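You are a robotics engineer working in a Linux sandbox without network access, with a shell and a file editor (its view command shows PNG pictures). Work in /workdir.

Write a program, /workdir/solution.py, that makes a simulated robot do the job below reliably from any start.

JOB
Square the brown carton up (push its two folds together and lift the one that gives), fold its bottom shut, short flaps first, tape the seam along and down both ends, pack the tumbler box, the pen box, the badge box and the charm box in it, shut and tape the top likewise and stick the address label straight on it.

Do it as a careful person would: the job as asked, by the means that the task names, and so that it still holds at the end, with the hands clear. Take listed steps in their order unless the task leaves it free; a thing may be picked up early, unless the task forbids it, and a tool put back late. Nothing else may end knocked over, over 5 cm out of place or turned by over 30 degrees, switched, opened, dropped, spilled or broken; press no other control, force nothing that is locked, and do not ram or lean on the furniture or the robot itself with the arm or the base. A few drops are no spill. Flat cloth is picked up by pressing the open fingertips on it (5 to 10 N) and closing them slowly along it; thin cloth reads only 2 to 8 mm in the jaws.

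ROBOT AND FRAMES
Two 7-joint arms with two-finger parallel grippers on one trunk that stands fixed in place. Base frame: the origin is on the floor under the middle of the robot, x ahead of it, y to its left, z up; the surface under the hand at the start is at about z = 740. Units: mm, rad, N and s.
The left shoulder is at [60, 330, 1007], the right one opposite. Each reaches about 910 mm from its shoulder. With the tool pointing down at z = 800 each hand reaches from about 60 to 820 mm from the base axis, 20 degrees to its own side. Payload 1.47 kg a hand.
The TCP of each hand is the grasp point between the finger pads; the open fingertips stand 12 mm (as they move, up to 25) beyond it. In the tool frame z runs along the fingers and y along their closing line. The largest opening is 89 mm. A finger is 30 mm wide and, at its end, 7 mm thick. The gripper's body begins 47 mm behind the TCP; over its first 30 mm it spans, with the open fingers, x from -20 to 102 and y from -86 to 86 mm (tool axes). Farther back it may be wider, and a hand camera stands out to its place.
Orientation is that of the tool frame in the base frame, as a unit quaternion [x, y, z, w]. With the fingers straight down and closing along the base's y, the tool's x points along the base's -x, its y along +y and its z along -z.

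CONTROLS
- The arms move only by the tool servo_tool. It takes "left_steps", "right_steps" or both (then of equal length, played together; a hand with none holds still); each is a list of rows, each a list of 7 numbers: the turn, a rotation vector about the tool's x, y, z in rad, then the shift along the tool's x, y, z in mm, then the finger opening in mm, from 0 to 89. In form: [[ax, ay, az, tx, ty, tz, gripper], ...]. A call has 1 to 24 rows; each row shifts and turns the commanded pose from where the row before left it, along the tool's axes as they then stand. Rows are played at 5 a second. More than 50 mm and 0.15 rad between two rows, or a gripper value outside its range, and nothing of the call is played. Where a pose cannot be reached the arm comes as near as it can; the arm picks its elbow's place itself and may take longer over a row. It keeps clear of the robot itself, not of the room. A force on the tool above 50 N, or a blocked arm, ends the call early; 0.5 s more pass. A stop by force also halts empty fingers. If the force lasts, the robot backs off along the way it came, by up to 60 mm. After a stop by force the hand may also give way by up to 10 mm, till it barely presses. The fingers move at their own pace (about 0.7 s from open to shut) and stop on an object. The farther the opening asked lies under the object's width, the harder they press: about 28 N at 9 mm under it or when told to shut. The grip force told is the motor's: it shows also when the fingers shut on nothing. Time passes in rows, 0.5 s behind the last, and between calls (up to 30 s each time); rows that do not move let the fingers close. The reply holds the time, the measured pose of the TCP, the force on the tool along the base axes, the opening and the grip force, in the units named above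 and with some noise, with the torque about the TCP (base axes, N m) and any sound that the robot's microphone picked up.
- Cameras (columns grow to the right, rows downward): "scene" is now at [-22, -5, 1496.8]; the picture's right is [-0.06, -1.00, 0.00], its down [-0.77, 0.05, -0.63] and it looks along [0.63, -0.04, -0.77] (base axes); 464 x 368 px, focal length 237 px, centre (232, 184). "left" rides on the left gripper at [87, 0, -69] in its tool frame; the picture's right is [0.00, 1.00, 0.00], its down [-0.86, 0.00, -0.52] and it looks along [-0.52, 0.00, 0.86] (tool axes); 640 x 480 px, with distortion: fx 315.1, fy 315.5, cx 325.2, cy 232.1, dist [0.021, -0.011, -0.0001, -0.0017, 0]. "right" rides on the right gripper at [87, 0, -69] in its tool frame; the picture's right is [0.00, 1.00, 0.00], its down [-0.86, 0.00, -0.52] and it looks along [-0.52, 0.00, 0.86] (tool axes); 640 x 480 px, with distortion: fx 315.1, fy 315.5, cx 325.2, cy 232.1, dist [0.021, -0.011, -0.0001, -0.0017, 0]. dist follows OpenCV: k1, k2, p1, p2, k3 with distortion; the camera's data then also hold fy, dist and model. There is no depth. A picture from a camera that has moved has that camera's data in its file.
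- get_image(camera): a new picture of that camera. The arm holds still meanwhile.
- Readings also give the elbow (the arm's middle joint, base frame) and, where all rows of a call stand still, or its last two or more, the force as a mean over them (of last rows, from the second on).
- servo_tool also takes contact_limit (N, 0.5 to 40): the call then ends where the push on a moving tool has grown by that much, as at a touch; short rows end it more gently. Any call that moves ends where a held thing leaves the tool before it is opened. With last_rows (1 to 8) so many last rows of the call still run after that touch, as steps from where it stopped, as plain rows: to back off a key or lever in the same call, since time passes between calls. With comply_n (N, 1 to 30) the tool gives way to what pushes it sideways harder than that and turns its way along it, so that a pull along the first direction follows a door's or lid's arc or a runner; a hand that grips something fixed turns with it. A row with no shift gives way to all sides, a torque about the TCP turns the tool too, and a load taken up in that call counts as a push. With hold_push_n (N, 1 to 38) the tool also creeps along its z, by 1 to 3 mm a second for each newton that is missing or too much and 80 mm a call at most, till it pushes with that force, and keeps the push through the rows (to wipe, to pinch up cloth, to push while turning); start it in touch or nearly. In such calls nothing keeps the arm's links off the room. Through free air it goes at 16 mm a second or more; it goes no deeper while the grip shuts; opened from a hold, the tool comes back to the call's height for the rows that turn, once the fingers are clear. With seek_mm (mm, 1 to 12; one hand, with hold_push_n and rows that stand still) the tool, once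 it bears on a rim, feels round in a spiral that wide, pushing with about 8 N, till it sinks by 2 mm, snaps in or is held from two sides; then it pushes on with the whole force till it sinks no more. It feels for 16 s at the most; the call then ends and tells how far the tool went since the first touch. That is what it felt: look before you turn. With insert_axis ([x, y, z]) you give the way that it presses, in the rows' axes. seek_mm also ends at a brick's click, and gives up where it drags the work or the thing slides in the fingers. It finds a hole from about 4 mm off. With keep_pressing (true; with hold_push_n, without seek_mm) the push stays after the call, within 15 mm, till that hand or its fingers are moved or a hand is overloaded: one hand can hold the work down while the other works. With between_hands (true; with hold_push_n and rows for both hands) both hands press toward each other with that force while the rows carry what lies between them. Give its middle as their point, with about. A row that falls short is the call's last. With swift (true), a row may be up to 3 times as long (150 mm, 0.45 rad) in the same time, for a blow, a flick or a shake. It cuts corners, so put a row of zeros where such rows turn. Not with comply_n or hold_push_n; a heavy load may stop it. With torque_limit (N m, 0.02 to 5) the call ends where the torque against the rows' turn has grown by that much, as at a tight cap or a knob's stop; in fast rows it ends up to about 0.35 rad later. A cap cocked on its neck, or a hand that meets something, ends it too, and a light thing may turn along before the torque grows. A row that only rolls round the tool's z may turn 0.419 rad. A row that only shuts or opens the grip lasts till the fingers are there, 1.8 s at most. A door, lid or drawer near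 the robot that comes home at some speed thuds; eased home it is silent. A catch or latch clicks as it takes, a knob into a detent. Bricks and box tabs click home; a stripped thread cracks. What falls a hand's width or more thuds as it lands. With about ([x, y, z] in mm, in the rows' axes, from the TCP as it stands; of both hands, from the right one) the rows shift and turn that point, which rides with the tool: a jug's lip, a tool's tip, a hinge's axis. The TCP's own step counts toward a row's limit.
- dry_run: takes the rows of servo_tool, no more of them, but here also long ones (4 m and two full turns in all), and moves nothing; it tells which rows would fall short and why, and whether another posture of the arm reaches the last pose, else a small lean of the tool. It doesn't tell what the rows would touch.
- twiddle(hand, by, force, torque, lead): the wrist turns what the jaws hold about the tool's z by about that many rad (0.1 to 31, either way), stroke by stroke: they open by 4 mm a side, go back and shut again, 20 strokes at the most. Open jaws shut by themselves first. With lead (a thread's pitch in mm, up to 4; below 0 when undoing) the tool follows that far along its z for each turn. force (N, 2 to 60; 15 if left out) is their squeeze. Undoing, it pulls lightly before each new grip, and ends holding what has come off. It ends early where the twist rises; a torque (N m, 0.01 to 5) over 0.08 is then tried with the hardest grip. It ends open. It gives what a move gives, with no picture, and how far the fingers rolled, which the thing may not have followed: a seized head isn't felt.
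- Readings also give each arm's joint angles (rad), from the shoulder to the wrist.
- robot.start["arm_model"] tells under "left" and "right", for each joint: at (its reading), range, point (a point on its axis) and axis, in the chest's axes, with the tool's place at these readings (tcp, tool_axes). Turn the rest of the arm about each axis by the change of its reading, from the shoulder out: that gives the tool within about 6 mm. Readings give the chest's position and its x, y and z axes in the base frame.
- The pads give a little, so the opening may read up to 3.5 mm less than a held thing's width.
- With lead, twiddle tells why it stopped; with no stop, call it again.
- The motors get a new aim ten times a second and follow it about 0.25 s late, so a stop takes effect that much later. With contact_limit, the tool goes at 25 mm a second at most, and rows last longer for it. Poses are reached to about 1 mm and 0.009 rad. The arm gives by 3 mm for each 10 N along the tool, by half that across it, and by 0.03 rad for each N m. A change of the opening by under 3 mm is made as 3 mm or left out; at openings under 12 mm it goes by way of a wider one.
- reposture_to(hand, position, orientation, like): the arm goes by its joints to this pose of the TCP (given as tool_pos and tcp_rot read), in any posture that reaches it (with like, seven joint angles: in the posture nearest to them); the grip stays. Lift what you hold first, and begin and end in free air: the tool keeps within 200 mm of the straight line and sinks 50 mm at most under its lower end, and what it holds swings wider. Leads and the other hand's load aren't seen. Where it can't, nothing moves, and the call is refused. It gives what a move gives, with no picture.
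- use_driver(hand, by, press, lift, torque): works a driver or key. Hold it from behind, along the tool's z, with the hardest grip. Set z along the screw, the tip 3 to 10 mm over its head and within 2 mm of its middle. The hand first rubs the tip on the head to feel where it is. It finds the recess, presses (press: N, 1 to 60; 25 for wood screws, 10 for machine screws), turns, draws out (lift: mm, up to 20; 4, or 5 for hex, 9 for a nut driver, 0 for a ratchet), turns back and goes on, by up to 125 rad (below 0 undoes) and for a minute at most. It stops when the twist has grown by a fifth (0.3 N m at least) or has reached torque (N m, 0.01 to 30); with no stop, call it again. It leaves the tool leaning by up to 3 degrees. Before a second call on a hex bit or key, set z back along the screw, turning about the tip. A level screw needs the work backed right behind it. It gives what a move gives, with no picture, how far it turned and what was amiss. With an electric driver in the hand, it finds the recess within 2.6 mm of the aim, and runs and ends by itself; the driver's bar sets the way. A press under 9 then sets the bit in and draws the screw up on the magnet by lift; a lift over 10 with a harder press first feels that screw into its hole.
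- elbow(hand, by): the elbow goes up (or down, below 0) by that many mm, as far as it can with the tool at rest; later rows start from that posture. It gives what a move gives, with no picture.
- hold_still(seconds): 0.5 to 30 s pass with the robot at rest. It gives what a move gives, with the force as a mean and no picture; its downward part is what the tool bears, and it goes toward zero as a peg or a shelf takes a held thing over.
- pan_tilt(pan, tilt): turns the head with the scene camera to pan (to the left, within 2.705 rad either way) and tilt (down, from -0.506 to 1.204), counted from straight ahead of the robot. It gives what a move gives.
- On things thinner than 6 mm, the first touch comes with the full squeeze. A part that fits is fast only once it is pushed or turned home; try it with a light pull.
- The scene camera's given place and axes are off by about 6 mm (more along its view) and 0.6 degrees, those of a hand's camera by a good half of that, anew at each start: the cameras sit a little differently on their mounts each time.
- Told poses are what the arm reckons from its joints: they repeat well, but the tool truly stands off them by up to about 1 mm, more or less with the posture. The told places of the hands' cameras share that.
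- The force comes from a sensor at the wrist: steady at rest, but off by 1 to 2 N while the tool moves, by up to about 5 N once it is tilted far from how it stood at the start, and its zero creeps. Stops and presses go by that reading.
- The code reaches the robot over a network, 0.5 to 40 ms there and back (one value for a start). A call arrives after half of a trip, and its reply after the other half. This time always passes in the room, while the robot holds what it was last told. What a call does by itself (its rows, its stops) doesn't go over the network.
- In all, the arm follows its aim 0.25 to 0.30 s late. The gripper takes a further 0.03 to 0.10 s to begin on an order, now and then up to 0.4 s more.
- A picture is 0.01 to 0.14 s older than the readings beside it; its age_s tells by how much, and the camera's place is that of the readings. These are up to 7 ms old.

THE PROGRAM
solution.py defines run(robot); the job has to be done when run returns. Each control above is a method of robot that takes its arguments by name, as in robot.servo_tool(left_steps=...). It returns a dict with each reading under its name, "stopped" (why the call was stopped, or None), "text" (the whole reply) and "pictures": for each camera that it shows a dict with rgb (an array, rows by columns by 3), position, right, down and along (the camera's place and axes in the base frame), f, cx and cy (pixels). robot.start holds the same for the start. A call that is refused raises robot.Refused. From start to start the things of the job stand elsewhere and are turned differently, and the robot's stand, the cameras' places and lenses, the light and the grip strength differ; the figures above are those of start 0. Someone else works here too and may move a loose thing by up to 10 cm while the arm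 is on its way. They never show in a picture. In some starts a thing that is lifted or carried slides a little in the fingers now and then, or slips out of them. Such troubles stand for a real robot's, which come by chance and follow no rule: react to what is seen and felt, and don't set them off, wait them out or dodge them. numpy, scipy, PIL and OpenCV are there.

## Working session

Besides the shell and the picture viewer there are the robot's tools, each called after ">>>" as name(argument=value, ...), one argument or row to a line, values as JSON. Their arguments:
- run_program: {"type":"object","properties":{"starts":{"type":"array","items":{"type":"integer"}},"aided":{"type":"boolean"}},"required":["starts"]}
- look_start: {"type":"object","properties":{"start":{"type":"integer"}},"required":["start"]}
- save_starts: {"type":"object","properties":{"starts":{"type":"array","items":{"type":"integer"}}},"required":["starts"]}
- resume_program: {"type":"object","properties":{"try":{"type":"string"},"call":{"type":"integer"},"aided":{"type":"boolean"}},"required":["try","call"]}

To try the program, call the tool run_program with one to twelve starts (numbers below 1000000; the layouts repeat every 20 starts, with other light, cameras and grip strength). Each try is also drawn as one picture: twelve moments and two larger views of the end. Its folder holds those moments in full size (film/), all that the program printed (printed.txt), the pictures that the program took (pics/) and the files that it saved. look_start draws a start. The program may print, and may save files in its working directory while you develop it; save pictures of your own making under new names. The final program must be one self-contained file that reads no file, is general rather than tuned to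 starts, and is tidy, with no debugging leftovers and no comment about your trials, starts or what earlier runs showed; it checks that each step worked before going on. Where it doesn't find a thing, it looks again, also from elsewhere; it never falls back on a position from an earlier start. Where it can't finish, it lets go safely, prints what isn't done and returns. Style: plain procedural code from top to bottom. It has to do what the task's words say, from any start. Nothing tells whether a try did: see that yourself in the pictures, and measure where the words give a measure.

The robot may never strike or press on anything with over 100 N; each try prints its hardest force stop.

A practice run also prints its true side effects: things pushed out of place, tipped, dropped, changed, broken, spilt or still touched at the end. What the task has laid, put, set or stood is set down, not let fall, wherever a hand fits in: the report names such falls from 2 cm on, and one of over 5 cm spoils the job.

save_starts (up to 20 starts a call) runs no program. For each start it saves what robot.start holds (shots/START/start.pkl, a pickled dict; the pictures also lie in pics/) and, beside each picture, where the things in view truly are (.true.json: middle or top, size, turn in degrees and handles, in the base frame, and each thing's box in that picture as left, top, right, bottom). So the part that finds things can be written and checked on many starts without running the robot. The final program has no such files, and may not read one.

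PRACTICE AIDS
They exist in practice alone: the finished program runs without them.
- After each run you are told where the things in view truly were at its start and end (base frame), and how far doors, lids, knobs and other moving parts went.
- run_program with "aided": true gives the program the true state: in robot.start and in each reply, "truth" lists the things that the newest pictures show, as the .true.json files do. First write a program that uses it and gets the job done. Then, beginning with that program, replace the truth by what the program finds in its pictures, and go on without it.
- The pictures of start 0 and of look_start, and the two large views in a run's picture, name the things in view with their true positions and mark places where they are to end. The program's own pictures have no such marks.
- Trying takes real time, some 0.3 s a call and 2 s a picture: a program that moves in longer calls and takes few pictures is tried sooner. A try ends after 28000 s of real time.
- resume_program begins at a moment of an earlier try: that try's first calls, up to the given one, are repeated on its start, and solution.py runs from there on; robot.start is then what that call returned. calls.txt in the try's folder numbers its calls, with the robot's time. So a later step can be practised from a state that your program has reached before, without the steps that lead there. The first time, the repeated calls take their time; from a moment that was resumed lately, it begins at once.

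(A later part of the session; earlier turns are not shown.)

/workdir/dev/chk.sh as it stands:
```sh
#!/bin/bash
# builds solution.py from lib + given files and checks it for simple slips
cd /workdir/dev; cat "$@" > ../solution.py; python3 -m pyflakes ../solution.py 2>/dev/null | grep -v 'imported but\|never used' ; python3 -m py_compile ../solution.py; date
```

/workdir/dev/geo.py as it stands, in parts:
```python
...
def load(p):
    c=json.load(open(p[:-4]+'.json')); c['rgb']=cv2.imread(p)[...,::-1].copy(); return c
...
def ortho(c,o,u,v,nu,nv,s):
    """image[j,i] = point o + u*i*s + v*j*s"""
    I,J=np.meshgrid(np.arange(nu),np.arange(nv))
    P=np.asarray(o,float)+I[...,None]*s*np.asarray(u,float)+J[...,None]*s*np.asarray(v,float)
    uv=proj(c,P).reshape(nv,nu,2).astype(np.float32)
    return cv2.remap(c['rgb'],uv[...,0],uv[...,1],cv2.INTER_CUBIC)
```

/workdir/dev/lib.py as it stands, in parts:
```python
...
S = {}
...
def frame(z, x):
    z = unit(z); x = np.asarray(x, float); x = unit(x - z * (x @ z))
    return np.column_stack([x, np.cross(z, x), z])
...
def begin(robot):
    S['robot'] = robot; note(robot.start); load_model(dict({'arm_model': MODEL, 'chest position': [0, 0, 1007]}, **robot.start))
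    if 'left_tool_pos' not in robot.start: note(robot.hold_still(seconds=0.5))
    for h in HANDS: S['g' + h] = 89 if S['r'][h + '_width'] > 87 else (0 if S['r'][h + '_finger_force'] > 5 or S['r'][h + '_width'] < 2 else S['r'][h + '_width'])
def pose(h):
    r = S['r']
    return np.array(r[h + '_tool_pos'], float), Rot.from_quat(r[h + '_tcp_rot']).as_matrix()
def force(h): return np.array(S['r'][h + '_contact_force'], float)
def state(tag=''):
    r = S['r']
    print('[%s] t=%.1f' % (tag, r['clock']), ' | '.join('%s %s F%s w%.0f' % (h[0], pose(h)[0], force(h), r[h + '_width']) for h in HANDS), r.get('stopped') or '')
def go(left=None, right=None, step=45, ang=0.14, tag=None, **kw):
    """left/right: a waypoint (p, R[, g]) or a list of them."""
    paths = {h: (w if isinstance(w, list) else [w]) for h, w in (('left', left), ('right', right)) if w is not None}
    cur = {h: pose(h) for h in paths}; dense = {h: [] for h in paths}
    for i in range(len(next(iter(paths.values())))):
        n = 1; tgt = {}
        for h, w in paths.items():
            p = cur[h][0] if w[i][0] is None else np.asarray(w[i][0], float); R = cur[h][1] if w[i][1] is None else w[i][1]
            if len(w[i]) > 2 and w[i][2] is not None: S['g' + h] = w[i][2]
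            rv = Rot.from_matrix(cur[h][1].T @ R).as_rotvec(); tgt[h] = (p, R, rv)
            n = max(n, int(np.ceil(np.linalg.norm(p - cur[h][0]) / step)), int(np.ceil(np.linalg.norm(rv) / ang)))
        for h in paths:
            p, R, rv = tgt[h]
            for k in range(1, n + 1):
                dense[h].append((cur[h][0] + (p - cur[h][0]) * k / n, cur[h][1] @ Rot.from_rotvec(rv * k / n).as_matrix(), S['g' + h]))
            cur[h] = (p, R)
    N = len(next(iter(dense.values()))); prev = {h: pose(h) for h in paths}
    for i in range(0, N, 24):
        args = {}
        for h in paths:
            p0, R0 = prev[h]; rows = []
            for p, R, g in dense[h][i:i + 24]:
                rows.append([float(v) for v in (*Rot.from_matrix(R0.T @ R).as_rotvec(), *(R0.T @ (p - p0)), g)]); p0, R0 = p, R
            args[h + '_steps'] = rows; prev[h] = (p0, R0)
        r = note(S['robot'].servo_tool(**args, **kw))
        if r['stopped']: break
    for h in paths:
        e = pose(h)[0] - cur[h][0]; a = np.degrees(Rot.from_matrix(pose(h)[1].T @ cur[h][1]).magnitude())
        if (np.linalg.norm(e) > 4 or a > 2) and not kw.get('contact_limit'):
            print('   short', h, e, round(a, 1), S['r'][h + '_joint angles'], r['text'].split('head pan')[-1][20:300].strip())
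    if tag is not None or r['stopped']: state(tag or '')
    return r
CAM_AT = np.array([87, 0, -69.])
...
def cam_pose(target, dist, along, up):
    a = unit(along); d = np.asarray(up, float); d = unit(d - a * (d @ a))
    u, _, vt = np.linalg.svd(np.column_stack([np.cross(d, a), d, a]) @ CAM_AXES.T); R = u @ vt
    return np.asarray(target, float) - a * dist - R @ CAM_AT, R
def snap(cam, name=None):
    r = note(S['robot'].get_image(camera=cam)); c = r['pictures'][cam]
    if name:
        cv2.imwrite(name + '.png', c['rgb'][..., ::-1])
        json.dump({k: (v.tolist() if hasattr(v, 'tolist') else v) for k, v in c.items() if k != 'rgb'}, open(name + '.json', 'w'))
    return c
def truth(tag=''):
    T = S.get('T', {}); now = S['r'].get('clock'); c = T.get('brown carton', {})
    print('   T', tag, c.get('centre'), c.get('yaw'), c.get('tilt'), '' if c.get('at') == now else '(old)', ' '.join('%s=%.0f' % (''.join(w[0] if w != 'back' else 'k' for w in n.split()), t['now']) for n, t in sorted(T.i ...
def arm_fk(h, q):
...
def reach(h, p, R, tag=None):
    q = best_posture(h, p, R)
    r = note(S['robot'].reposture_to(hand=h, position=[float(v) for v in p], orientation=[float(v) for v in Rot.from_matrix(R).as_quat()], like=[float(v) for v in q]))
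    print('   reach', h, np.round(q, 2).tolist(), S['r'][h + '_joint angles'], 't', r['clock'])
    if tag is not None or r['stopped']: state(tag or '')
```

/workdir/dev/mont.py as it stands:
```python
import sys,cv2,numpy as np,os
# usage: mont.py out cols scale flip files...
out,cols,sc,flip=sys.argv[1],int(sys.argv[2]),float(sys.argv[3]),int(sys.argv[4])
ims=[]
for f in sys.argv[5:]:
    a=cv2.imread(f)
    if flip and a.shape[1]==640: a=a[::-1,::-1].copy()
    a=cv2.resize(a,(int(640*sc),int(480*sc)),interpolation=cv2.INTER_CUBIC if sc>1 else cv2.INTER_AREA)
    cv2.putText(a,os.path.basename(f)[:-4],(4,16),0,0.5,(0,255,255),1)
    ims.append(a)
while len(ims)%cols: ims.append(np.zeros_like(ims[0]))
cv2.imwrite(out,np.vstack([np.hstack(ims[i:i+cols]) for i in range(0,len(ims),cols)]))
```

```bash
cd /workdir/runs/007_start0; head -c 2500 printed.txt; python3 /workdir/dev/mont.py /workdir/tmp/a.png 3 0.8 1 l0.png r0.png r2.png r3.png l3.png s3.png
```

```text
   reach left [0.87, 0.09, -0.16, 1.84, 0.02, 1.21, 2.27] [0.778, 0.093, -0.065, 1.834, 0.005, 1.213, 2.283] t 6.1
   reach right [0.2, -0.25, -0.54, 2.17, -0.14, 1.19, 1.29] [0.178, -0.243, -0.525, 2.164, -0.133, 1.196, 1.283] t 11.1
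[over] t=12.0 l [440.    0.1 949.5] F[ 0.  -0.2  0.2] w60 | r [ 439.5 -490.1  949.9] F[0.1 0.  0. ] w60 
   T  [440.0, -160.0, 742.0] -90.0 0  kbf=0 ktf=0 kw=178 fbf=0 ftf=0 lbf=0 ltf=0 lw=2 rbf=-0 rtf=-0 rw=2
[low] t=13.5 l [438.8 -15.1 786.2] F[ 0.  -0.4  0.3] w60 | r [ 440.8 -479.7  785.2] F[ 0.2 -0.1  0.3] w60 
[touch] t=15.7 l [438.5 -14.6 785.7] F[-0.2 -0.4  0.3] w60 | r [ 440.9 -479.1  761. ] F[-0.1 -0.3  0.9] w60 stopped in row 8 (right hand): the force on the tool changed by as much as was asked; the commanded pose now lies on the row's line, as far along as the tool got
clock: 15.7
left_tool_pos: [438.5, -14.6, 785.7]
left_tcp_rot: [0.707, 0.707, -0.002, -0.001]
left_contact_force: [-0.2, -0.4, 0.3]
left_torque: [0.07, -0.01, 0.0]
left_width: 59.9
left_finger_force: 0.1
left_joint angles: [0.838, 0.41, -0.103, 2.07, 0.072, 0.665, 2.257]
left_elbow: [174.0, 211.0, 1255.0]
right_tool_pos: [440.9, -479.1, 761.0]
right_tcp_rot: [-0.706, 0.708, 0.0, 0.0]
right_contact_force: [-0.1, -0.3, 0.9]
right_torque: [-0.01, -0.01, 0.01]
right_width: 59.9
right_finger_force: 0.3
right_joint angles: [0.133, 0.244, -0.476, 2.47, 0.251, 0.466, 1.016]
right_elbow: [178.1, -339.1, 1280.2]
right joints allow a turn about the tool's z of: [2.618, -4.363]
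chest position: [-0.1, -0.1, 1006.9]
chest axes: [[1.0, 0.0, 0.0], [0.0, 1.0, 0.0], [0.0, 0.0, 1.0]]
head pan, tilt: [-0.063, 0.883]
stopped in row 8 (right hand): the force on the tool changed by as much as was asked; the commanded pose now lies on the row's line, as far along as the tool got
[press] t=16.4 l [438.2 -14.4 785.7] F[-0.1 -0.5  0.1] w60 | r [ 441.2 -478.8  760.8] F[-0.9  2.5  7.5] w60 
[zero] t=17.4 l [438.2 -14.4 785.7] F[-0.2 -0.4  0.2] w60 | r [ 441.2 -478.8  760.8] F[-1.1  2.6  7.5] w60 
[zero] t=18.3 l [438.2 -14.4 785.7] F[-0.2 -0.5  0.1] w60 | r [ 441.2 -478.8  760.8] F[-1.   2.5  7.5] w60 
[zero] t=19.3 l [438.2 -14.4 785.7] F[-0.1 -0.4  0.1] w60 | r [ 441.2 -478.8  760.8] F[-1.1  2.6  7.6] w60 
[up] t=20.2 l [440.4 -15.3 762.7] F[-0.5 -0.3 -0.1] w60 | r [ 439.1 -480.2  761.1] F[0.4 1.3 2.7] w60 
[in] t=21.9 l [439.6 -23.8 763.5] F[ 0.1 -0.1  0. ] w60 | r [ 440.  -463.4  761.9] F[-0.3 -0.5 -0.1] w60 
   T  [440.0, -159.0, 742.0] -90.0 0  ktf=0 kw=178 lbf=0 ltf=0 lw=
```

View /workdir/tmp/a.png

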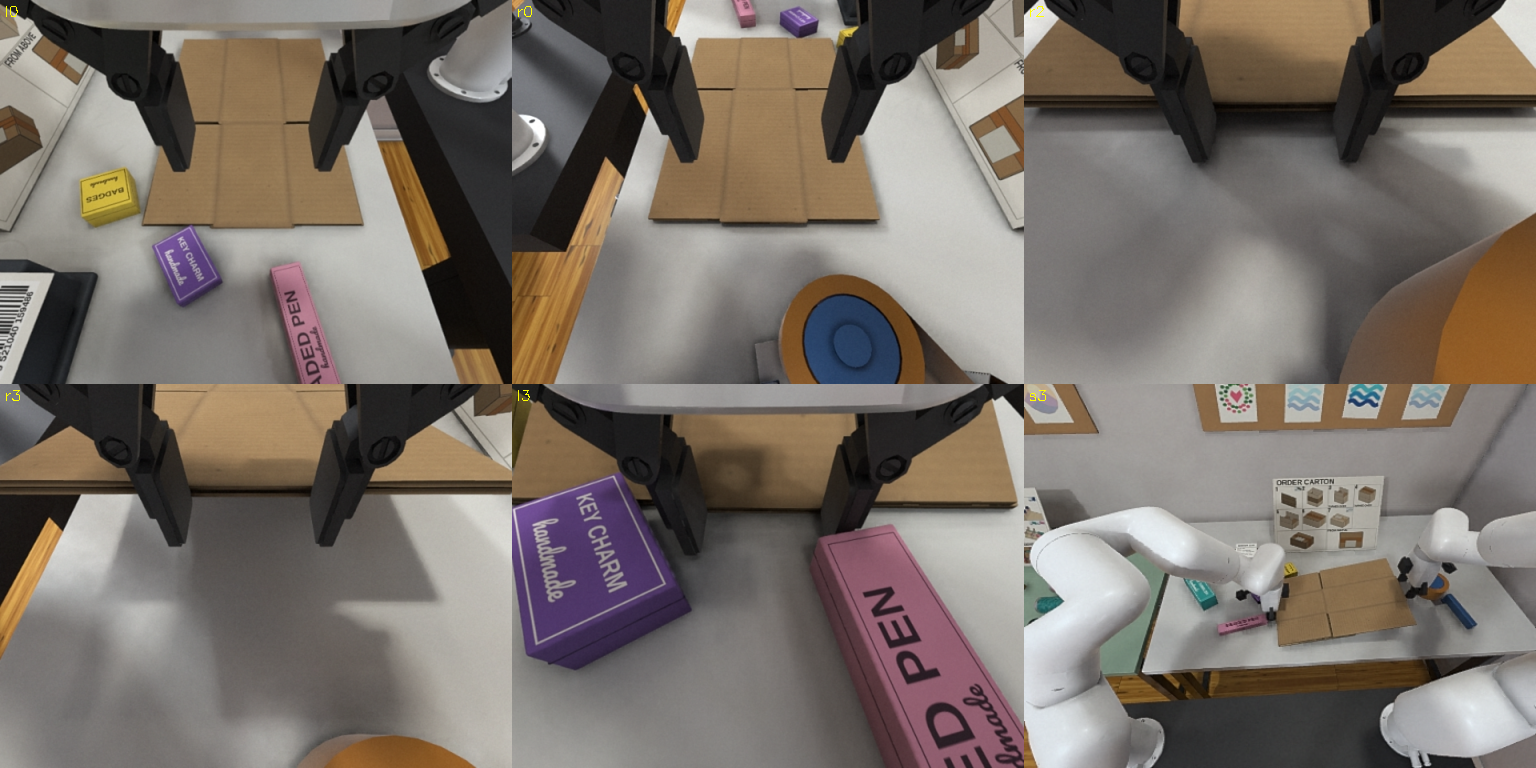

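```bash
cd /workdir/dev && tr '\n' ';' < ../runs/007_start0/calls.txt; python3 - <<'E'
s=open('lib.py').read()
s=s.replace("def go(left=None, right=None, step=45, ang=0.14, tag=None, **kw):","def base(h, keep):\n    return S['cmd' + h] if keep and 'cmd' + h in S else pose(h)\ndef go(left=None, right=None, step=45, ang=0.14, tag=None, keep=False, **kw):")
s=s.replace("cur = {h: pose(h) for h in paths};","cur = {h: base(h, keep) for h in paths};").replace("prev = {h: pose(h) for h in paths}","prev = {h: base(h, keep) for h in paths}")
s=s.replace("""    for h in paths:
        e = pose(h)[0]""","""    for h in paths:
        S['cmd' + h] = pose(h) if r['stopped'] else cur[h]
        e = pose(h)[0]""")
s=s.replace("and not kw.get('contact_limit'):","and not kw.get('contact_limit') and np.linalg.norm(force(h)) < 3:")
s=s.replace("    if tag is not None or r['stopped']: state(tag or '')\n'''","XX")
s=s.replace("r.get('stopped') or '')","(r.get('stopped') or '')[:110])")
s=s.replace("    print('   reach', h,","    S['cmd' + h] = pose(h)\n    print('   reach', h,")
s=s.replace("'%s=%.0f' %","'%s=%.4g' %")
open('lib.py','w').write(s)
E
cat > e4.py <<'E'
def run(robot):
    begin(robot); state('begin')
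    RL = frame(-Z, Y); RR = frame(-Z, -Y)
    pl = pose('left')[0]; pr = pose('right')[0]
    for d in (5, 10, 15, 20, 24, 28, 31, 34, 37, 40):
        r = go(left=(pl - d * Y, RL), right=(pr + d * Y, RR), step=2, keep=True, tag='d%d' % d); truth()
        print('     z', pose('left')[1][:, 2] * 100, pose('right')[1][:, 2] * 100)
        if r['stopped']: break
    snap('right', 'r3'); truth(); snap('left', 'l3'); snap('scene', 's3'); truth()
E
./chk.sh lib.py e4.py
```

```text
1 6.1 s reposture_to;2 11.1 s reposture_to;3 12.0 s servo_tool;4 12.0 s get_image;5 12.1 s get_image;6 13.5 s servo_tool;7 15.7 s servo_tool;8 16.4 s servo_tool;9 17.4 s servo_tool;10 18.3 s servo_tool;11 19.3 s servo_tool;12 20.2 s servo_tool;13 21.9 s servo_tool;14 22.0 s get_image;15 23.9 s servo_tool;16 23.9 s get_image;17 25.1 s servo_tool;18 25.1 s get_image;19 26.3 s servo_tool;20 26.3 s get_image;21 27.4 s servo_tool;22 27.5 s get_image;23 28.8 s servo_tool;24 28.9 s get_image;25 30.4 s servo_tool;26 30.4 s get_image;27 32.4 s servo_tool;28 32.4 s get_image;29 32.5 s get_image;30 32.5 s get_image;31 32.5 s get_image;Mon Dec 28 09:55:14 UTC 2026
```

>>> resume_program(
  try="007_start0",
  call=15,
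  aided=true,
)

```text
start 0: the program ran to its end; ended at 31 s after 10 calls; force stops 1, the hardest at 51 N; side effects: oc carton right is still touched; oc carton back is still touched; oc carton left is still touched; picture: runs/008_start0/film.png
truly, at the start (base frame, mm): brown carton middle [440.0, -160.0, 742.0], turned -90.0 degrees; tumbler box middle [538.0, 242.0, 768.0], turned -148.0 degrees; brown carton inside top [395.0, -160.0, 828.0], turned -90.0 degrees; pen box middle [388.0, 87.0, 752.0], turned -77.0 degrees; badge box middle [618.0, -77.0, 755.0], turned 21.0 degrees; charm box middle [511.0, 8.0, 752.0], turned 122.0 degrees; address label middle [650.0, 75.0, 830.0], turned -90.0 degrees; brown carton back bottom flap middle [346.0, -330.0, 752.0], turned to 0.0 degrees (shut 90.0, open 0.0); brown carton back wall middle [440.0, -330.0, 752.0], turned to 178.0 degrees (shut 90.0, open 0.0); brown carton front bottom flap middle [346.0, -160.0, 742.0], turned to 0.0 degrees (shut 90.0, open 0.0); brown carton left bottom flap middle [350.0, -125.0, 749.0], turned to 0.0 degrees (shut 90.0, open 0.0); brown carton left wall middle [440.0, -125.0, 749.0], turned to 2.0 degrees (shut 90.0, open 0.0); brown carton back top flap middle [534.0, -330.0, 752.0], turned to 0.0 degrees (shut 90.0, open 0.0); brown carton front top flap middle [534.0, -160.0, 742.0], turned to 0.0 degrees (shut 90.0, open 0.0); brown carton left top flap middle [530.0, -125.0, 749.0], turned to 0.0 degrees (shut 90.0, open 0.0); label block middle [650.0, 75.0, 785.0], turned -90.0 degrees
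truly, at the end (base frame, mm): brown carton middle [443.0, -153.0, 742.0], turned -90.0 degrees; tumbler box middle [538.0, 242.0, 768.0], turned -148.0 degrees; brown carton inside top [399.0, -153.0, 829.0], turned -90.0 degrees; pen box middle [388.0, 87.0, 752.0], turned -77.0 degrees; badge box middle [618.0, -77.0, 755.0], turned 21.0 degrees; charm box middle [511.0, 8.0, 752.0], turned 122.0 degrees; address label middle [650.0, 75.0, 830.0], turned -90.0 degrees; brown carton left wall middle [444.0, -118.0, 750.0], turned to 2.9 degrees (shut 90.0, open 0.0); brown carton right wall middle [442.0, -358.0, 746.0], turned to 2.9 degrees (shut 90.0, open 0.0); brown carton left top flap middle [534.0, -119.0, 750.0], turned to 0.0 degrees (shut 90.0, open 0.0); brown carton left bottom flap middle [354.0, -117.0, 750.0], turned to 0.0 degrees (shut 90.0, open 0.0); brown carton back wall middle [442.0, -323.0, 755.0], turned to 177.1 degrees (shut 90.0, open 0.0); brown carton right top flap middle [532.0, -359.0, 746.0], turned to -0.0 degrees (shut 90.0, open 0.0); brown carton right bottom flap middle [352.0, -358.0, 746.0], turned to -0.0 degrees (shut 90.0, open 0.0); blue tape gun middle [474.0, -591.0, 769.0], turned 10.0 degrees; brown carton back top flap middle [536.0, -324.0, 755.0], turned to 0.0 degrees (shut 90.0, open 0.0)
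truly, parts that move: brown carton back bottom flap turns from 90 (shut) to 0 (open) degrees: 0 at the start, 0 to 0 on the way, 0 at the end; brown carton back wall turns from 90 (shut) to 0 (open) degrees: 178 at the start, 176.8 to 178 on the way, 177.1 at the end; brown carton front bottom flap turns from 90 (shut) to 0 (open) degrees: 0 at the start, 0 to 0 on the way, 0 at the end; brown carton left bottom flap turns from 90 (shut) to 0 (open) degrees: 0 at the start, 0 to 0 on the way, 0 at the end; brown carton left wall turns from 90 (shut) to 0 (open) degrees: 2 at the start, 2 to 3.2 on the way, 2.9 at the end; brown carton back top flap turns from 90 (shut) to 0 (open) degrees: 0 at the start, 0 to 0 on the way, 0 at the end; brown carton front top flap turns from 90 (shut) to 0 (open) degrees: 0 at the start, 0 to 0 on the way, 0 at the end; brown carton left top flap turns from 90 (shut) to 0 (open) degrees: 0 at the start, 0 to 0 on the way, 0 at the end
0 kw=178 fbf=0 ftf=0 lbf=0 ltf=0 lw=2
     z [  -0.6    0.6 -100. ] [   0.3   -0.3 -100. ]
[d10] t=26.2 l [441.7 -19.5 763.1] F[-2.5 16.   6.5] w60 | r [ 439.8 -458.3  763.4] F[ -0.4 -18.6   0.1] w60 
   T  [441.0, -154.0, 742.0] -90.0 0  kbf=0 ktf=0 kw=177.6 fbf=0 ftf=0 lbf=0 ltf=0 lw=2.4
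     z [  -0.6    1.4 -100. ] [   0.3   -0.8 -100. ]
[d15] t=27.3 l [442.7 -19.3 762.8] F[-3.7 25.5 10.1] w61 | r [ 440.4 -457.8  764.1] F[ -0.7 -26.3   0.6] w60 
   T  [442.0, -154.0, 742.0] -90.0 0  kbf=0 ktf=0 kw=177.4 fbf=0 ftf=0 lbf=0 ltf=0 lw=2.6
     z [  -1.1    2.3 -100. ] [   0.3   -1.4 -100. ]
[d20] t=28.5 l [443.4 -19.4 762.6] F[-5.4 33.1 13.6] w62 | r [ 440.5 -457.8  765. ] F[ -0.3 -35.1   0.8] w60 
   T  [442.0, -153.0, 742.0] -90.0 0  kbf=0 ktf=0 kw=177.2 fbf=0 ftf=0 lbf=0 ltf=0 lw=2.9
     z [ -1.6   3.3 -99.9] [   0.3   -2.  -100. ]
[d24] t=29.4 l [444.1 -19.6 762.5] F[-6.6 39.7 16.9] w62 | r [ 440.4 -457.6  766.2] F[ -0.8 -42.2   1.4] w60 
   T  [442.0, -153.0, 742.0] -90.0 0  kbf=0 ktf=0 kw=176.9 fbf=0 ftf=0 lbf=0 ltf=0 lw=3.2
     z [ -2.    3.7 -99.9] [   0.3   -2.3 -100. ]
[d28] t=30.4 l [445.  -19.3 762.5] F[-6.1 45.3 17.2] w62 | r [ 440.6 -457.2  766.4] F[ -1.1 -49.8   1.8] w60 
   T  [443.0, -153.0, 742.0] -90.0 0  kbf=0 ktf=0 kw=176.8 fbf=0 ftf=0 lbf=0 ltf=0 lw=3.2
     z [ -2.1   4.4 -99.9] [   0.5   -2.8 -100. ]
   short left [ 4.2 31.1 -0.4] 3.0 [0.853, 0.504, -0.115, 1.99, 0.052, 0.7, 2.274] 83]
stops so far: 1, the hardest at 51 N
stopped in row 2 (left hand): the force on the tool passed its limit at 51 N (the readings are from after the stop); the commanded pose is now the measured one
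   short right [  1.1 -30.    3.9] 1.9 [0.211, 0.204, -0.499, 2.51, 0.157, 0.443, 1.159] 83]
stops so far: 1, the hardest at 51 N
stopped in row 2 (left hand): the force on the tool passed its limit at 51 N (the readings are from after the stop); the commanded pose is now the measured one
[d31] t=31.2 l [445.1 -19.2 762.8] F[-0.3  0.7  0.9] w60 | r [ 440.9 -457.7  766.1] F[-0.1 -2.  -0.3] w60 stopped in row 2 (left hand): the force on the tool passed its limit at 51 N (the readings are from after the 
   T  [443.0, -153.0, 742.0] -90.0 0  kbf=0 ktf=0 kw=177.1 fbf=0 ftf=0 lbf=0 ltf=0 lw=2.9
     z [ -2.    4.8 -99.9] [   0.3   -3.1 -100. ]
   T  [443.0, -153.0, 742.0] -90.0 0  kbf=0 ktf=0 kw=177.1 fbf=0 ftf=0 lbf=0 ltf=0 lw=2.9 rbf=-0 rtf=-0 rw=2.9
   T  [443.0, -153.0, 742.0] -90.0 0  kbf=0 ktf=0 kw=177.1 fbf=0 ftf=0 lbf=0 ltf=0 lw=2.9 rbf=-0 rtf=-0 rw=2.9
```

```bash
cd /workdir/dev && cat > e5.py <<'E'
def run(robot):
    begin(robot)
    RD = frame(-Z, X)
    reach('right', [440, -300, 930], RD)
    p, R = cam_pose([440, -300, 1010], 380, -Y, Z); print(p, R)
    reach('left', p, R)
    out = {}
    for nm, Rr in (('x', RD), ('y', frame(-Z, Y))):
        for g in (0, 89):
            go(right=([440, -300, 930], Rr, g)); go(right=([440, -300, 930], Rr, g))
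            c = snap('left', 'grip_%s%d' % (nm, g)); print(nm, g, pose('right')[0], S['r']['right_joint angles'])
    go(right=([440, -470, 900], RD, 0))
    reach('left', [440, -22, 900], RD)
    go(left=([440, -22, 790], RD, 0), right=([440, -470, 790], RD, 0))
    go(left=([440, -22, 750], RD, 0), step=4, contact_limit=4, tag='touchL')
    go(right=([440, -470, 750], RD, 0), step=4, contact_limit=4, tag='touchR')
    z = pose('right')[0][2] + 2
    go(left=([440, -22, z + 1], RD), right=([440, -470, z], RD), tag='up')
    go(left=([440, -32, z + 1], RD), right=([440, -458, z], RD), step=3, tag='in', keep=True); truth()
E
./chk.sh lib.py e5.py
```

```text
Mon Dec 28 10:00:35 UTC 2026
```

>>> run_program(
  starts=[0],
  aided=true,
)

```text
start 0: the program ran to its end; ended at 32 s after 21 calls; force stops 0; side effects: oc carton left is still touched; oc carton back is still touched; picture: runs/009_start0/film.png
truly, at the start (base frame, mm): brown carton middle [440.0, -160.0, 742.0], turned -90.0 degrees; tumbler box middle [538.0, 242.0, 768.0], turned -148.0 degrees; brown carton inside top [395.0, -160.0, 828.0], turned -90.0 degrees; pen box middle [388.0, 87.0, 752.0], turned -77.0 degrees; badge box middle [618.0, -77.0, 755.0], turned 21.0 degrees; charm box middle [511.0, 8.0, 752.0], turned 122.0 degrees; address label middle [650.0, 75.0, 830.0], turned -90.0 degrees; brown carton back bottom flap middle [346.0, -330.0, 752.0], turned to 0.0 degrees (shut 90.0, open 0.0); brown carton back wall middle [440.0, -330.0, 752.0], turned to 178.0 degrees (shut 90.0, open 0.0); brown carton front bottom flap middle [346.0, -160.0, 742.0], turned to 0.0 degrees (shut 90.0, open 0.0); brown carton left bottom flap middle [350.0, -125.0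, 749.0], turned to 0.0 degrees (shut 90.0, open 0.0); brown carton left wall middle [440.0, -125.0, 749.0], turned to 2.0 degrees (shut 90.0, open 0.0); brown carton back top flap middle [534.0, -330.0, 752.0], turned to 0.0 degrees (shut 90.0, open 0.0); brown carton front top flap middle [534.0, -160.0, 742.0], turned to 0.0 degrees (shut 90.0, open 0.0); brown carton left top flap middle [530.0, -125.0, 749.0], turned to 0.0 degrees (shut 90.0, open 0.0); label block middle [650.0, 75.0, 785.0], turned -90.0 degrees
truly, at the end (base frame, mm): tumbler box middle [538.0, 242.0, 768.0], turned -148.0 degrees; brown carton inside top [396.0, -156.0, 828.0], turned -90.0 degrees; pen box middle [388.0, 87.0, 752.0], turned -77.0 degrees; badge box middle [618.0, -77.0, 755.0], turned 21.0 degrees; charm box middle [511.0, 8.0, 752.0], turned 122.0 degrees; address label middle [650.0, 75.0, 830.0], turned -90.0 degrees; brown carton left wall middle [440.0, -121.0, 749.0], turned to 2.0 degrees (shut 90.0, open 0.0); brown carton right wall middle [440.0, -361.0, 745.0], turned to 2.0 degrees (shut 90.0, open 0.0); brown carton left bottom flap middle [350.0, -121.0, 749.0], turned to 0.0 degrees (shut 90.0, open 0.0); brown carton left top flap middle [530.0, -121.0, 749.0], turned to 0.0 degrees (shut 90.0, open 0.0); brown carton back wall middle [440.0, -326.0, 752.0], turned to 178.0 degrees (shut 90.0, open 0.0); brown carton right top flap middle [530.0, -361.0, 745.0], turned to -0.0 degrees (shut 90.0, open 0.0); blue tape gun middle [474.0, -591.0, 769.0], turned 10.0 degrees; brown carton front bottom flap middle [346.0, -156.0, 742.0], turned to 0.0 degrees (shut 90.0, open 0.0); brown carton back top flap middle [534.0, -326.0, 752.0], turned to 0.0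 degrees (shut 90.0, open 0.0); brown carton back bottom flap middle [346.0, -326.0, 752.0], turned to 0.0 degrees (shut 90.0, open 0.0)
truly, parts that move: brown carton back bottom flap turns from 90 (shut) to 0 (open) degrees: 0 at the start, 0 to 0 on the way, 0 at the end; brown carton back wall turns from 90 (shut) to 0 (open) degrees: 178 at the start, 178 to 178 on the way, 178 at the end; brown carton front bottom flap turns from 90 (shut) to 0 (open) degrees: 0 at the start, 0 to 0 on the way, 0 at the end; brown carton left bottom flap turns from 90 (shut) to 0 (open) degrees: 0 at the start, 0 to 0 on the way, 0 at the end; brown carton left wall turns from 90 (shut) to 0 (open) degrees: 2 at the start, 2 to 2 on the way, 2 at the end; brown carton back top flap turns from 90 (shut) to 0 (open) degrees: 0 at the start, 0 to 0 on the way, 0 at the end; brown carton front top flap turns from 90 (shut) to 0 (open) degrees: 0 at the start, 0 to 0 on the way, 0 at the end; brown carton left top flap turns from 90 (shut) to 0 (open) degrees: 0 at the start, 0 to 0 on the way, 0 at the end
   reach right [0.53, -0.28, -0.43, 2.41, -0.14, 0.99, 0.19] [0.508, -0.274, -0.41, 2.414, -0.129, 0.984, 0.187] t 3.7
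[ 440.   -24.1 1048.7] [[ 0.   1.   0. ]
 [ 0.5 -0.  -0.9]
 [-0.9  0.  -0.5]]
   reach left [0.66, -0.15, -0.19, 2.25, 1.24, 0.91, 1.28] [0.609, -0.145, -0.131, 2.253, 1.243, 0.911, 1.274] t 8.7
x 0 [ 439.1 -299.3  930.2] [0.51, -0.279, -0.407, 2.417, -0.131, 0.984, 0.188]
x 89 [ 439.6 -300.2  929.9] [0.508, -0.272, -0.41, 2.41, -0.127, 0.99, 0.182]
y 0 [ 440.1 -300.3  929.6] [0.691, -0.305, -0.583, 2.416, -0.199, 0.99, -1.326]
y 89 [ 440.3 -299.9  929.7] [0.691, -0.304, -0.579, 2.414, -0.201, 0.99, -1.328]
   reach left [0.73, 0.23, 0.02, 1.96, -0.01, 0.96, 0.75] [0.742, 0.227, 0.005, 1.957, -0.003, 0.958, 0.747] t 23.9
[touchL] t=27.3 l [440.5 -22.3 764.7] F[-0.2 -0.2  0. ] w0 | r [ 440.1 -469.9  790. ] F[-0.4 -0.2  0.1] w0 stopped in row 9 (left hand): the force on the tool changed by as much as was asked; the commanded pose now li
[touchR] t=29.7 l [440.5 -22.4 764.7] F[-0.2 -0.3 -0.2] w0 | r [ 440.2 -470.   764.4] F[-0.5  0.2  1.2] w0 stopped in row 9 (right hand): the force on the tool changed by as much as was asked; the commanded pose now l
[up] t=30.4 l [440.5 -22.2 766.9] F[-0.2 -0.5 -0.3] w0 | r [ 440.4 -469.9  766.4] F[-0.4 -0.2  0.2] w0 
[in] t=31.8 l [440.6 -30.4 767.1] F[ 0.   1.9 -0.2] w0 | r [ 439.7 -458.9  766.5] F[ 0.  -3.2  0.1] w0 
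   T  [440.0, -160.0, 742.0] -90.0 0 (old) kbf=0 ktf=0 kw=178 fbf=0 ftf=0 lbf=0 ltf=0 lw=2
```

```bash
cd /workdir/dev; python3 - <<'E'
from geo import *
d='/workdir/runs/009_start0/'
ims=[]
for n in ['x0','x89','y0','y89']:
    c=load(d+f'grip_{n}.png')
    a=ortho(c,[440+160,-300,930+330],[-1,0,0],[0,0,-1],400,470,0.8).copy()
    a=np.clip((a/255.)**0.7*255,0,255).astype(np.uint8)
    for z in range(-25,330,25):
        j=int((330-z)/0.8); cv2.line(a,(0,j),(400,j),(255,0,0) if z%100==0 else (0,160,255),1); cv2.putText(a,str(z),(0,j),0,.4,(255,0,0))
    for x in range(-150,151,25):
        i=int((160-x)/0.8); cv2.line(a,(i,0),(i,470),(255,0,0) if x%100==0 else (0,160,255),1); cv2.putText(a,str(x),(i-8,10),0,.3,(255,0,0))
    ims.append(a)
cv2.imwrite('/workdir/tmp/a.png',np.hstack(ims)[...,::-1])
E
```

```text
(no output)
```

View /workdir/tmp/a.png

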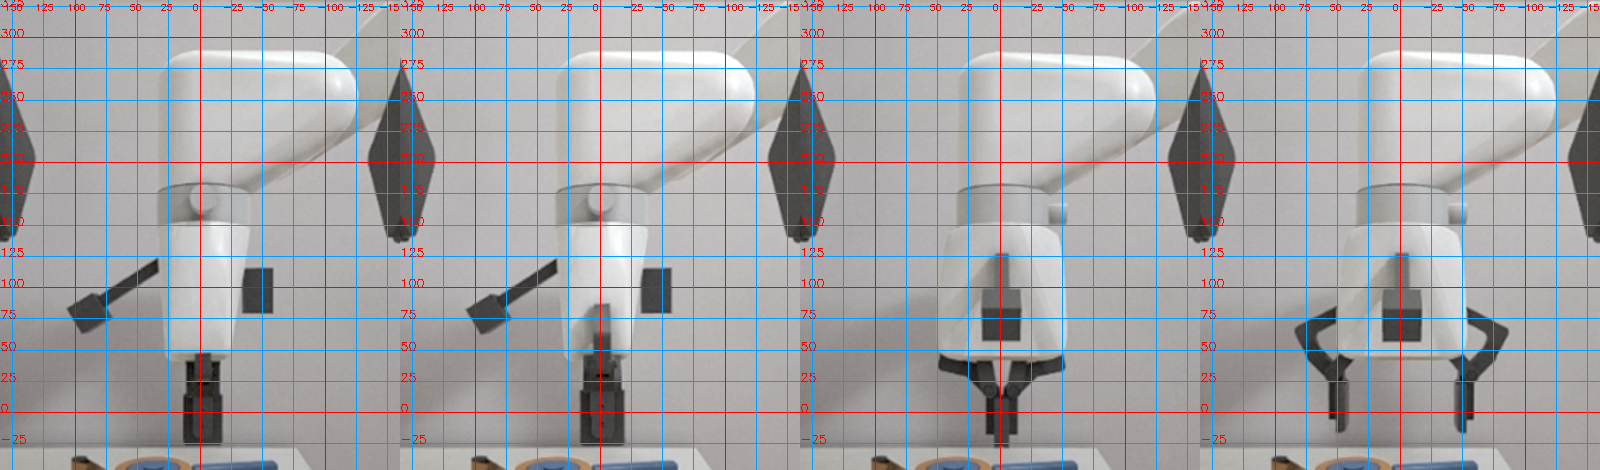

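```bash
cd /workdir/dev && cat > e6.py <<'E'
def run(robot):
    begin(robot); state('begin')
    RD = frame(-Z, X)
    S['cmdleft'] = (np.array([440, -32, 767.4]), RD); S['cmdright'] = (np.array([440, -458, 766.4]), RD)
    yA = -37.; yB = yA - 240
    def right(th, pre):
        t = np.radians(th)
        return (np.array([440, yB - 170 * np.cos(t) - 3.5 * np.sin(t) - 12 + pre, 766.4 + 170 * np.sin(t) - 6]), RD, 0)
    def left(th, pre):
        g = np.radians(np.clip(th - 20, 0, 48)); R = frame([0, -np.sin(g), -np.cos(g)], X)
        h = 2.4 + 14 * np.sin(g)
        edge = np.array([440, yA - pre + (3.5 / np.sin(np.radians(th)) - max(0, h - 3.5) / np.tan(np.radians(th)) if th > 25 else 0), 740 + h])
        inner = np.array([0, -np.cos(g), np.sin(g)])
        return (edge - 7 * inner - 25 * R[:, 2], R, 0)
    for seq in ([(2, 8), (2.5, 16)], [(3.5, 16), (5, 15), (7, 13)], [(10, 10), (14, 7), (20, 5)], [(30, 4), (40, 4)], [(50, 4), (60, 4)], [(55, 0), (50, 0), (45, 0), (40, 0)], [(35, -4), (30, -8)]):
        r = go(left=[left(*a) for a in seq], right=[right(*a) for a in seq], step=4 if seq[0][0] < 10 else 10, keep=True, tag=str(seq[-1])); snap('scene'); truth()
        if r['stopped']: break
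    snap('right', 'r3'); truth(); snap('left', 'l3'); snap('scene', 's3'); truth()
E
./chk.sh lib.py e6.py
```

```text
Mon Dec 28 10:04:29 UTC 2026
```

>>> resume_program(
  try="009_start0",
  call=21,
  aided=true,
)

```text
start 0: the program ran to its end; ended at 44 s after 17 calls; force stops 0; side effects: none; picture: runs/010_start0/film.png
truly, at the start (base frame, mm): brown carton middle [440.0, -160.0, 742.0], turned -90.0 degrees; tumbler box middle [538.0, 242.0, 768.0], turned -148.0 degrees; brown carton inside top [395.0, -160.0, 828.0], turned -90.0 degrees; pen box middle [388.0, 87.0, 752.0], turned -77.0 degrees; badge box middle [618.0, -77.0, 755.0], turned 21.0 degrees; charm box middle [511.0, 8.0, 752.0], turned 122.0 degrees; address label middle [650.0, 75.0, 830.0], turned -90.0 degrees; brown carton back bottom flap middle [346.0, -330.0, 752.0], turned to 0.0 degrees (shut 90.0, open 0.0); brown carton back wall middle [440.0, -330.0, 752.0], turned to 178.0 degrees (shut 90.0, open 0.0); brown carton front bottom flap middle [346.0, -160.0, 742.0], turned to 0.0 degrees (shut 90.0, open 0.0); brown carton left bottom flap middle [350.0, -125.0, 749.0], turned to 0.0 degrees (shut 90.0, open 0.0); brown carton left wall middle [440.0, -125.0, 749.0], turned to 2.0 degrees (shut 90.0, open 0.0); brown carton back top flap middle [534.0, -330.0, 752.0], turned to 0.0 degrees (shut 90.0, open 0.0); brown carton front top flap middle [534.0, -160.0, 742.0], turned to 0.0 degrees (shut 90.0, open 0.0); brown carton left top flap middle [530.0, -125.0, 749.0], turned to 0.0 degrees (shut 90.0, open 0.0); label block middle [650.0, 75.0, 785.0], turned -90.0 degrees
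truly, at the end (base frame, mm): brown carton middle [440.0, -155.0, 742.0], turned -90.0 degrees; tumbler box middle [538.0, 242.0, 768.0], turned -148.0 degrees; brown carton inside top [395.0, -155.0, 828.0], turned -90.0 degrees; pen box middle [388.0, 87.0, 752.0], turned -77.0 degrees; badge box middle [618.0, -77.0, 755.0], turned 21.0 degrees; charm box middle [511.0, 9.0, 752.0], turned 122.0 degrees; address label middle [650.0, 75.0, 830.0], turned -90.0 degrees; brown carton left wall middle [440.0, -118.0, 764.0], turned to 12.3 degrees (shut 90.0, open 0.0); brown carton right wall middle [439.0, -359.0, 760.0], turned to 12.3 degrees (shut 90.0, open 0.0); brown carton left bottom flap middle [350.0, -118.0, 764.0], turned to 0.0 degrees (shut 90.0, open 0.0); brown carton left top flap middle [530.0, -118.0, 764.0], turned to 0.0 degrees (shut 90.0, open 0.0); brown carton back wall middle [439.0, -321.0, 782.0], turned to 167.7 degrees (shut 90.0, open 0.0); brown carton right top flap middle [529.0, -359.0, 760.0], turned to 0.0 degrees (shut 90.0, open 0.0); brown carton right bottom flap middle [349.0, -358.0, 760.0], turned to 0.0 degrees (shut 90.0, open 0.0); blue tape gun middle [474.0, -591.0, 769.0], turned 10.0 degrees; brown carton back top flap middle [533.0, -322.0, 782.0], turned to 0.0 degrees (shut 90.0, open 0.0)
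truly, parts that move: brown carton back bottom flap turns from 90 (shut) to 0 (open) degrees: 0 at the start, 0 to 0 on the way, 0 at the end; brown carton back wall turns from 90 (shut) to 0 (open) degrees: 178 at the start, 117.1 to 178 on the way, 167.7 at the end; brown carton front bottom flap turns from 90 (shut) to 0 (open) degrees: 0 at the start, 0 to 0 on the way, 0 at the end; brown carton left bottom flap turns from 90 (shut) to 0 (open) degrees: 0 at the start, 0 to 0 on the way, 0 at the end; brown carton left wall turns from 90 (shut) to 0 (open) degrees: 2 at the start, 2 to 62.9 on the way, 12.3 at the end; brown carton back top flap turns from 90 (shut) to 0 (open) degrees: 0 at the start, 0 to 0 on the way, 0 at the end; brown carton front top flap turns from 90 (shut) to 0 (open) degrees: 0 at the start, 0 to 0 on the way, 0 at the end; brown carton left top flap turns from 90 (shut) to 0 (open) degrees: 0 at the start, 0 to 0 on the way, 0 at the end
[begin] t=31.8 l [440.8 -30.2 767.1] F[ 0.   1.9 -0.2] w0 | r [ 439.5 -458.7  766.5] F[ 0.  -3.2  0.1] w0 
[(2.5, 16)] t=33.4 l [442.3 -30.8 766.9] F[-3.3 24.1  8.8] w0 | r [ 439.8 -457.5  769.6] F[ -0.4 -27.3   0.4] w0 
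   T  [442.0, -155.0, 742.0] -90.0 0  kbf=0 ktf=0 kw=177.1 fbf=0 ftf=0 lbf=0 ltf=0 lw=3
[(7, 13)] t=35.0 l [442.7 -30.4 766.9] F[-1.  19.4  6.5] w0 | r [ 440.  -456.   782.5] F[ -0.9 -21.3   1.1] w0 
   T  [442.0, -155.0, 742.0] -90.0 0  kbf=0 ktf=0 kw=172.6 fbf=0 ftf=0 lbf=0 ltf=0 lw=7.4 rbf=-0
[(20, 5)] t=36.5 l [441.9 -29.3 766.6] F[0.5 8.8 1.5] w0 | r [ 440.  -449.1  818.8] F[-0.3 -9.1  0.7] w0 
   T  [441.0, -155.0, 744.0] -90.0 1  ktf=0 kw=162.8 fbf=0 ftf=0 lbf=0 ltf=0 lw=17.2 rbf=-0
[(40, 4)] t=38.3 l [440.4 -22.2 767.3] F[ 0.2  3.8 -1.7] w0 | r [ 439.9 -419.   870.1] F[-0.4 -4.5  1.1] w0 
   T  [440.0, -156.0, 744.0] -90.0 1  kbf=0 ktf=0 kw=138.8 fbf=0 ftf=0 lbf=0 ltf=0 lw=41.3 rbf=-0
[(60, 4)] t=40.1 l [441.1 -18.7 765.7] F[-0.2  2.9 -1.6] w0 | r [ 440.  -374.3  908. ] F[-0.3 -3.2  1.9] w0 
   T  [440.0, -159.0, 746.0] -90.0 2  kbf=0 ktf=0 kw=117.1 fbf=0 ftf=0 lbf=0 ltf=0 lw=62.9 rbf=-0
[(40, 0)] t=42.3 l [440.7 -21.  768.8] F[-0.1 -0.2  0. ] w0 | r [ 439.8 -421.4  869.3] F[-0.3 -0.1  0.2] w0 
   T  [440.0, -155.0, 742.0] -90.0 0  kbf=0 ktf=0 kw=167.7 fbf=0 ftf=0 lbf=0 ltf=0 lw=12.3 rbf=0
[(30, -8)] t=43.7 l [440.3 -13.3 768.2] F[-0.3 -0.1  0.1] w0 | r [ 440.6 -446.5  845. ] F[-0.4 -0.1  0. ] w0 
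   T  [440.0, -155.0, 742.0] -90.0 0  kbf=0 ktf=0 kw=167.7 ftf=0 lbf=0 ltf=0 lw=12.3 rbf=0
   T  [440.0, -155.0, 742.0] -90.0 0  kbf=0 ktf=0 kw=167.7 ftf=0 lbf=0 ltf=0 lw=12.3 rbf=0 rtf=0 rw=12.3
   T  [440.0, -155.0, 742.0] -90.0 0  kbf=0 ktf=0 kw=167.7 ftf=0 lbf=0 ltf=0 lw=12.3 rbf=0 rtf=0 rw=12.3
```

```bash
cd /workdir/dev && cat > e7.py <<'E'
def run(robot):
    begin(robot); state('begin')
    RD = frame(-Z, X)
    S['cmdleft'] = (np.array([440, -32, 767.4]), RD); S['cmdright'] = (np.array([440, -458, 766.4]), RD)
    yA0 = -37.
    def yA(th): return yA0 - 170 * (1 - np.cos(np.radians(min(th, 90))))
    def right(th, pre, down=0):
        t = np.radians(th); yB = yA(th) - 240
        g = np.radians(np.clip((th - 20) * 0.6, 0, 38)); R = frame([0, -np.sin(g), -np.cos(g)], X)
        inner = np.array([0, np.cos(g), -np.sin(g)])
        corner = np.array([440, yB - 170 * np.cos(t) - 3.5 * np.sin(t) + pre, 743.5 + 170 * np.sin(t) + 1.5 - down])
        return (corner - 12 * inner - 15.5 * R[:, 2], R, 0)
    def left(th, pre):
        g = np.radians(np.clip(th - 25, 0, 48)); R = frame([0, -np.sin(g), -np.cos(g)], X)
        h = 2.4 + 14 * np.sin(g)
        edge = np.array([440, yA(th) - pre + (3.5 / np.sin(np.radians(th)) - max(0, h - 3.5) / np.tan(np.radians(th)) if th > 25 else 0), 740 + h])
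        inner = np.array([0, -np.cos(g), np.sin(g)])
        return (edge - 7 * inner - 25 * R[:, 2], R, 0)
    for seq in ([(2, 8), (2.5, 16), (3.5, 16), (5, 15), (7, 13)], [(10, 10), (14, 7), (20, 5)], [(30, 4), (40, 4), (50, 4), (60, 4)], [(70, 3), (80, 3), (90, 3)]):
        r = go(left=[left(*a) for a in seq], right=[right(*a) for a in seq], step=4 if seq[0][0] < 10 else 12, keep=True, tag=str(seq[-1])); snap('scene'); truth()
    go(right=right(90, 3, 3), keep=True, tag='down'); snap('scene', 's0'); truth()
    p, R = pose('left'); go(left=[(p + [0, 60, 60], R), (p + [0, 200, 200], R)], tag='left away'); snap('left', 'l0'); truth()
    for seq in ([(100, 2, 3), (110, 1, 3)], [(120, 1, 3), (130, 0, 3)], [(140, 0, 2), (150, 0, 2)], [(145, 0, 0), (140, 0, 0)], [(135, 0, 0), (130, 0, 0)], [(125, 0, 0), (120, 0, 0)], [(115, 0, 0), (110, 0, 0)], [(105, 0, 0), (100, 0, 0)], [(95, 0, 0), (90, 0, 0)]):
        r = go(right=[right(*a) for a in seq], step=10, keep=True, tag=str(seq[-1])); truth()
    snap('left', 'l3'); snap('scene', 's3'); truth()
E
./chk.sh lib.py e7.py
```

```text
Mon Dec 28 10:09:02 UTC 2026
```

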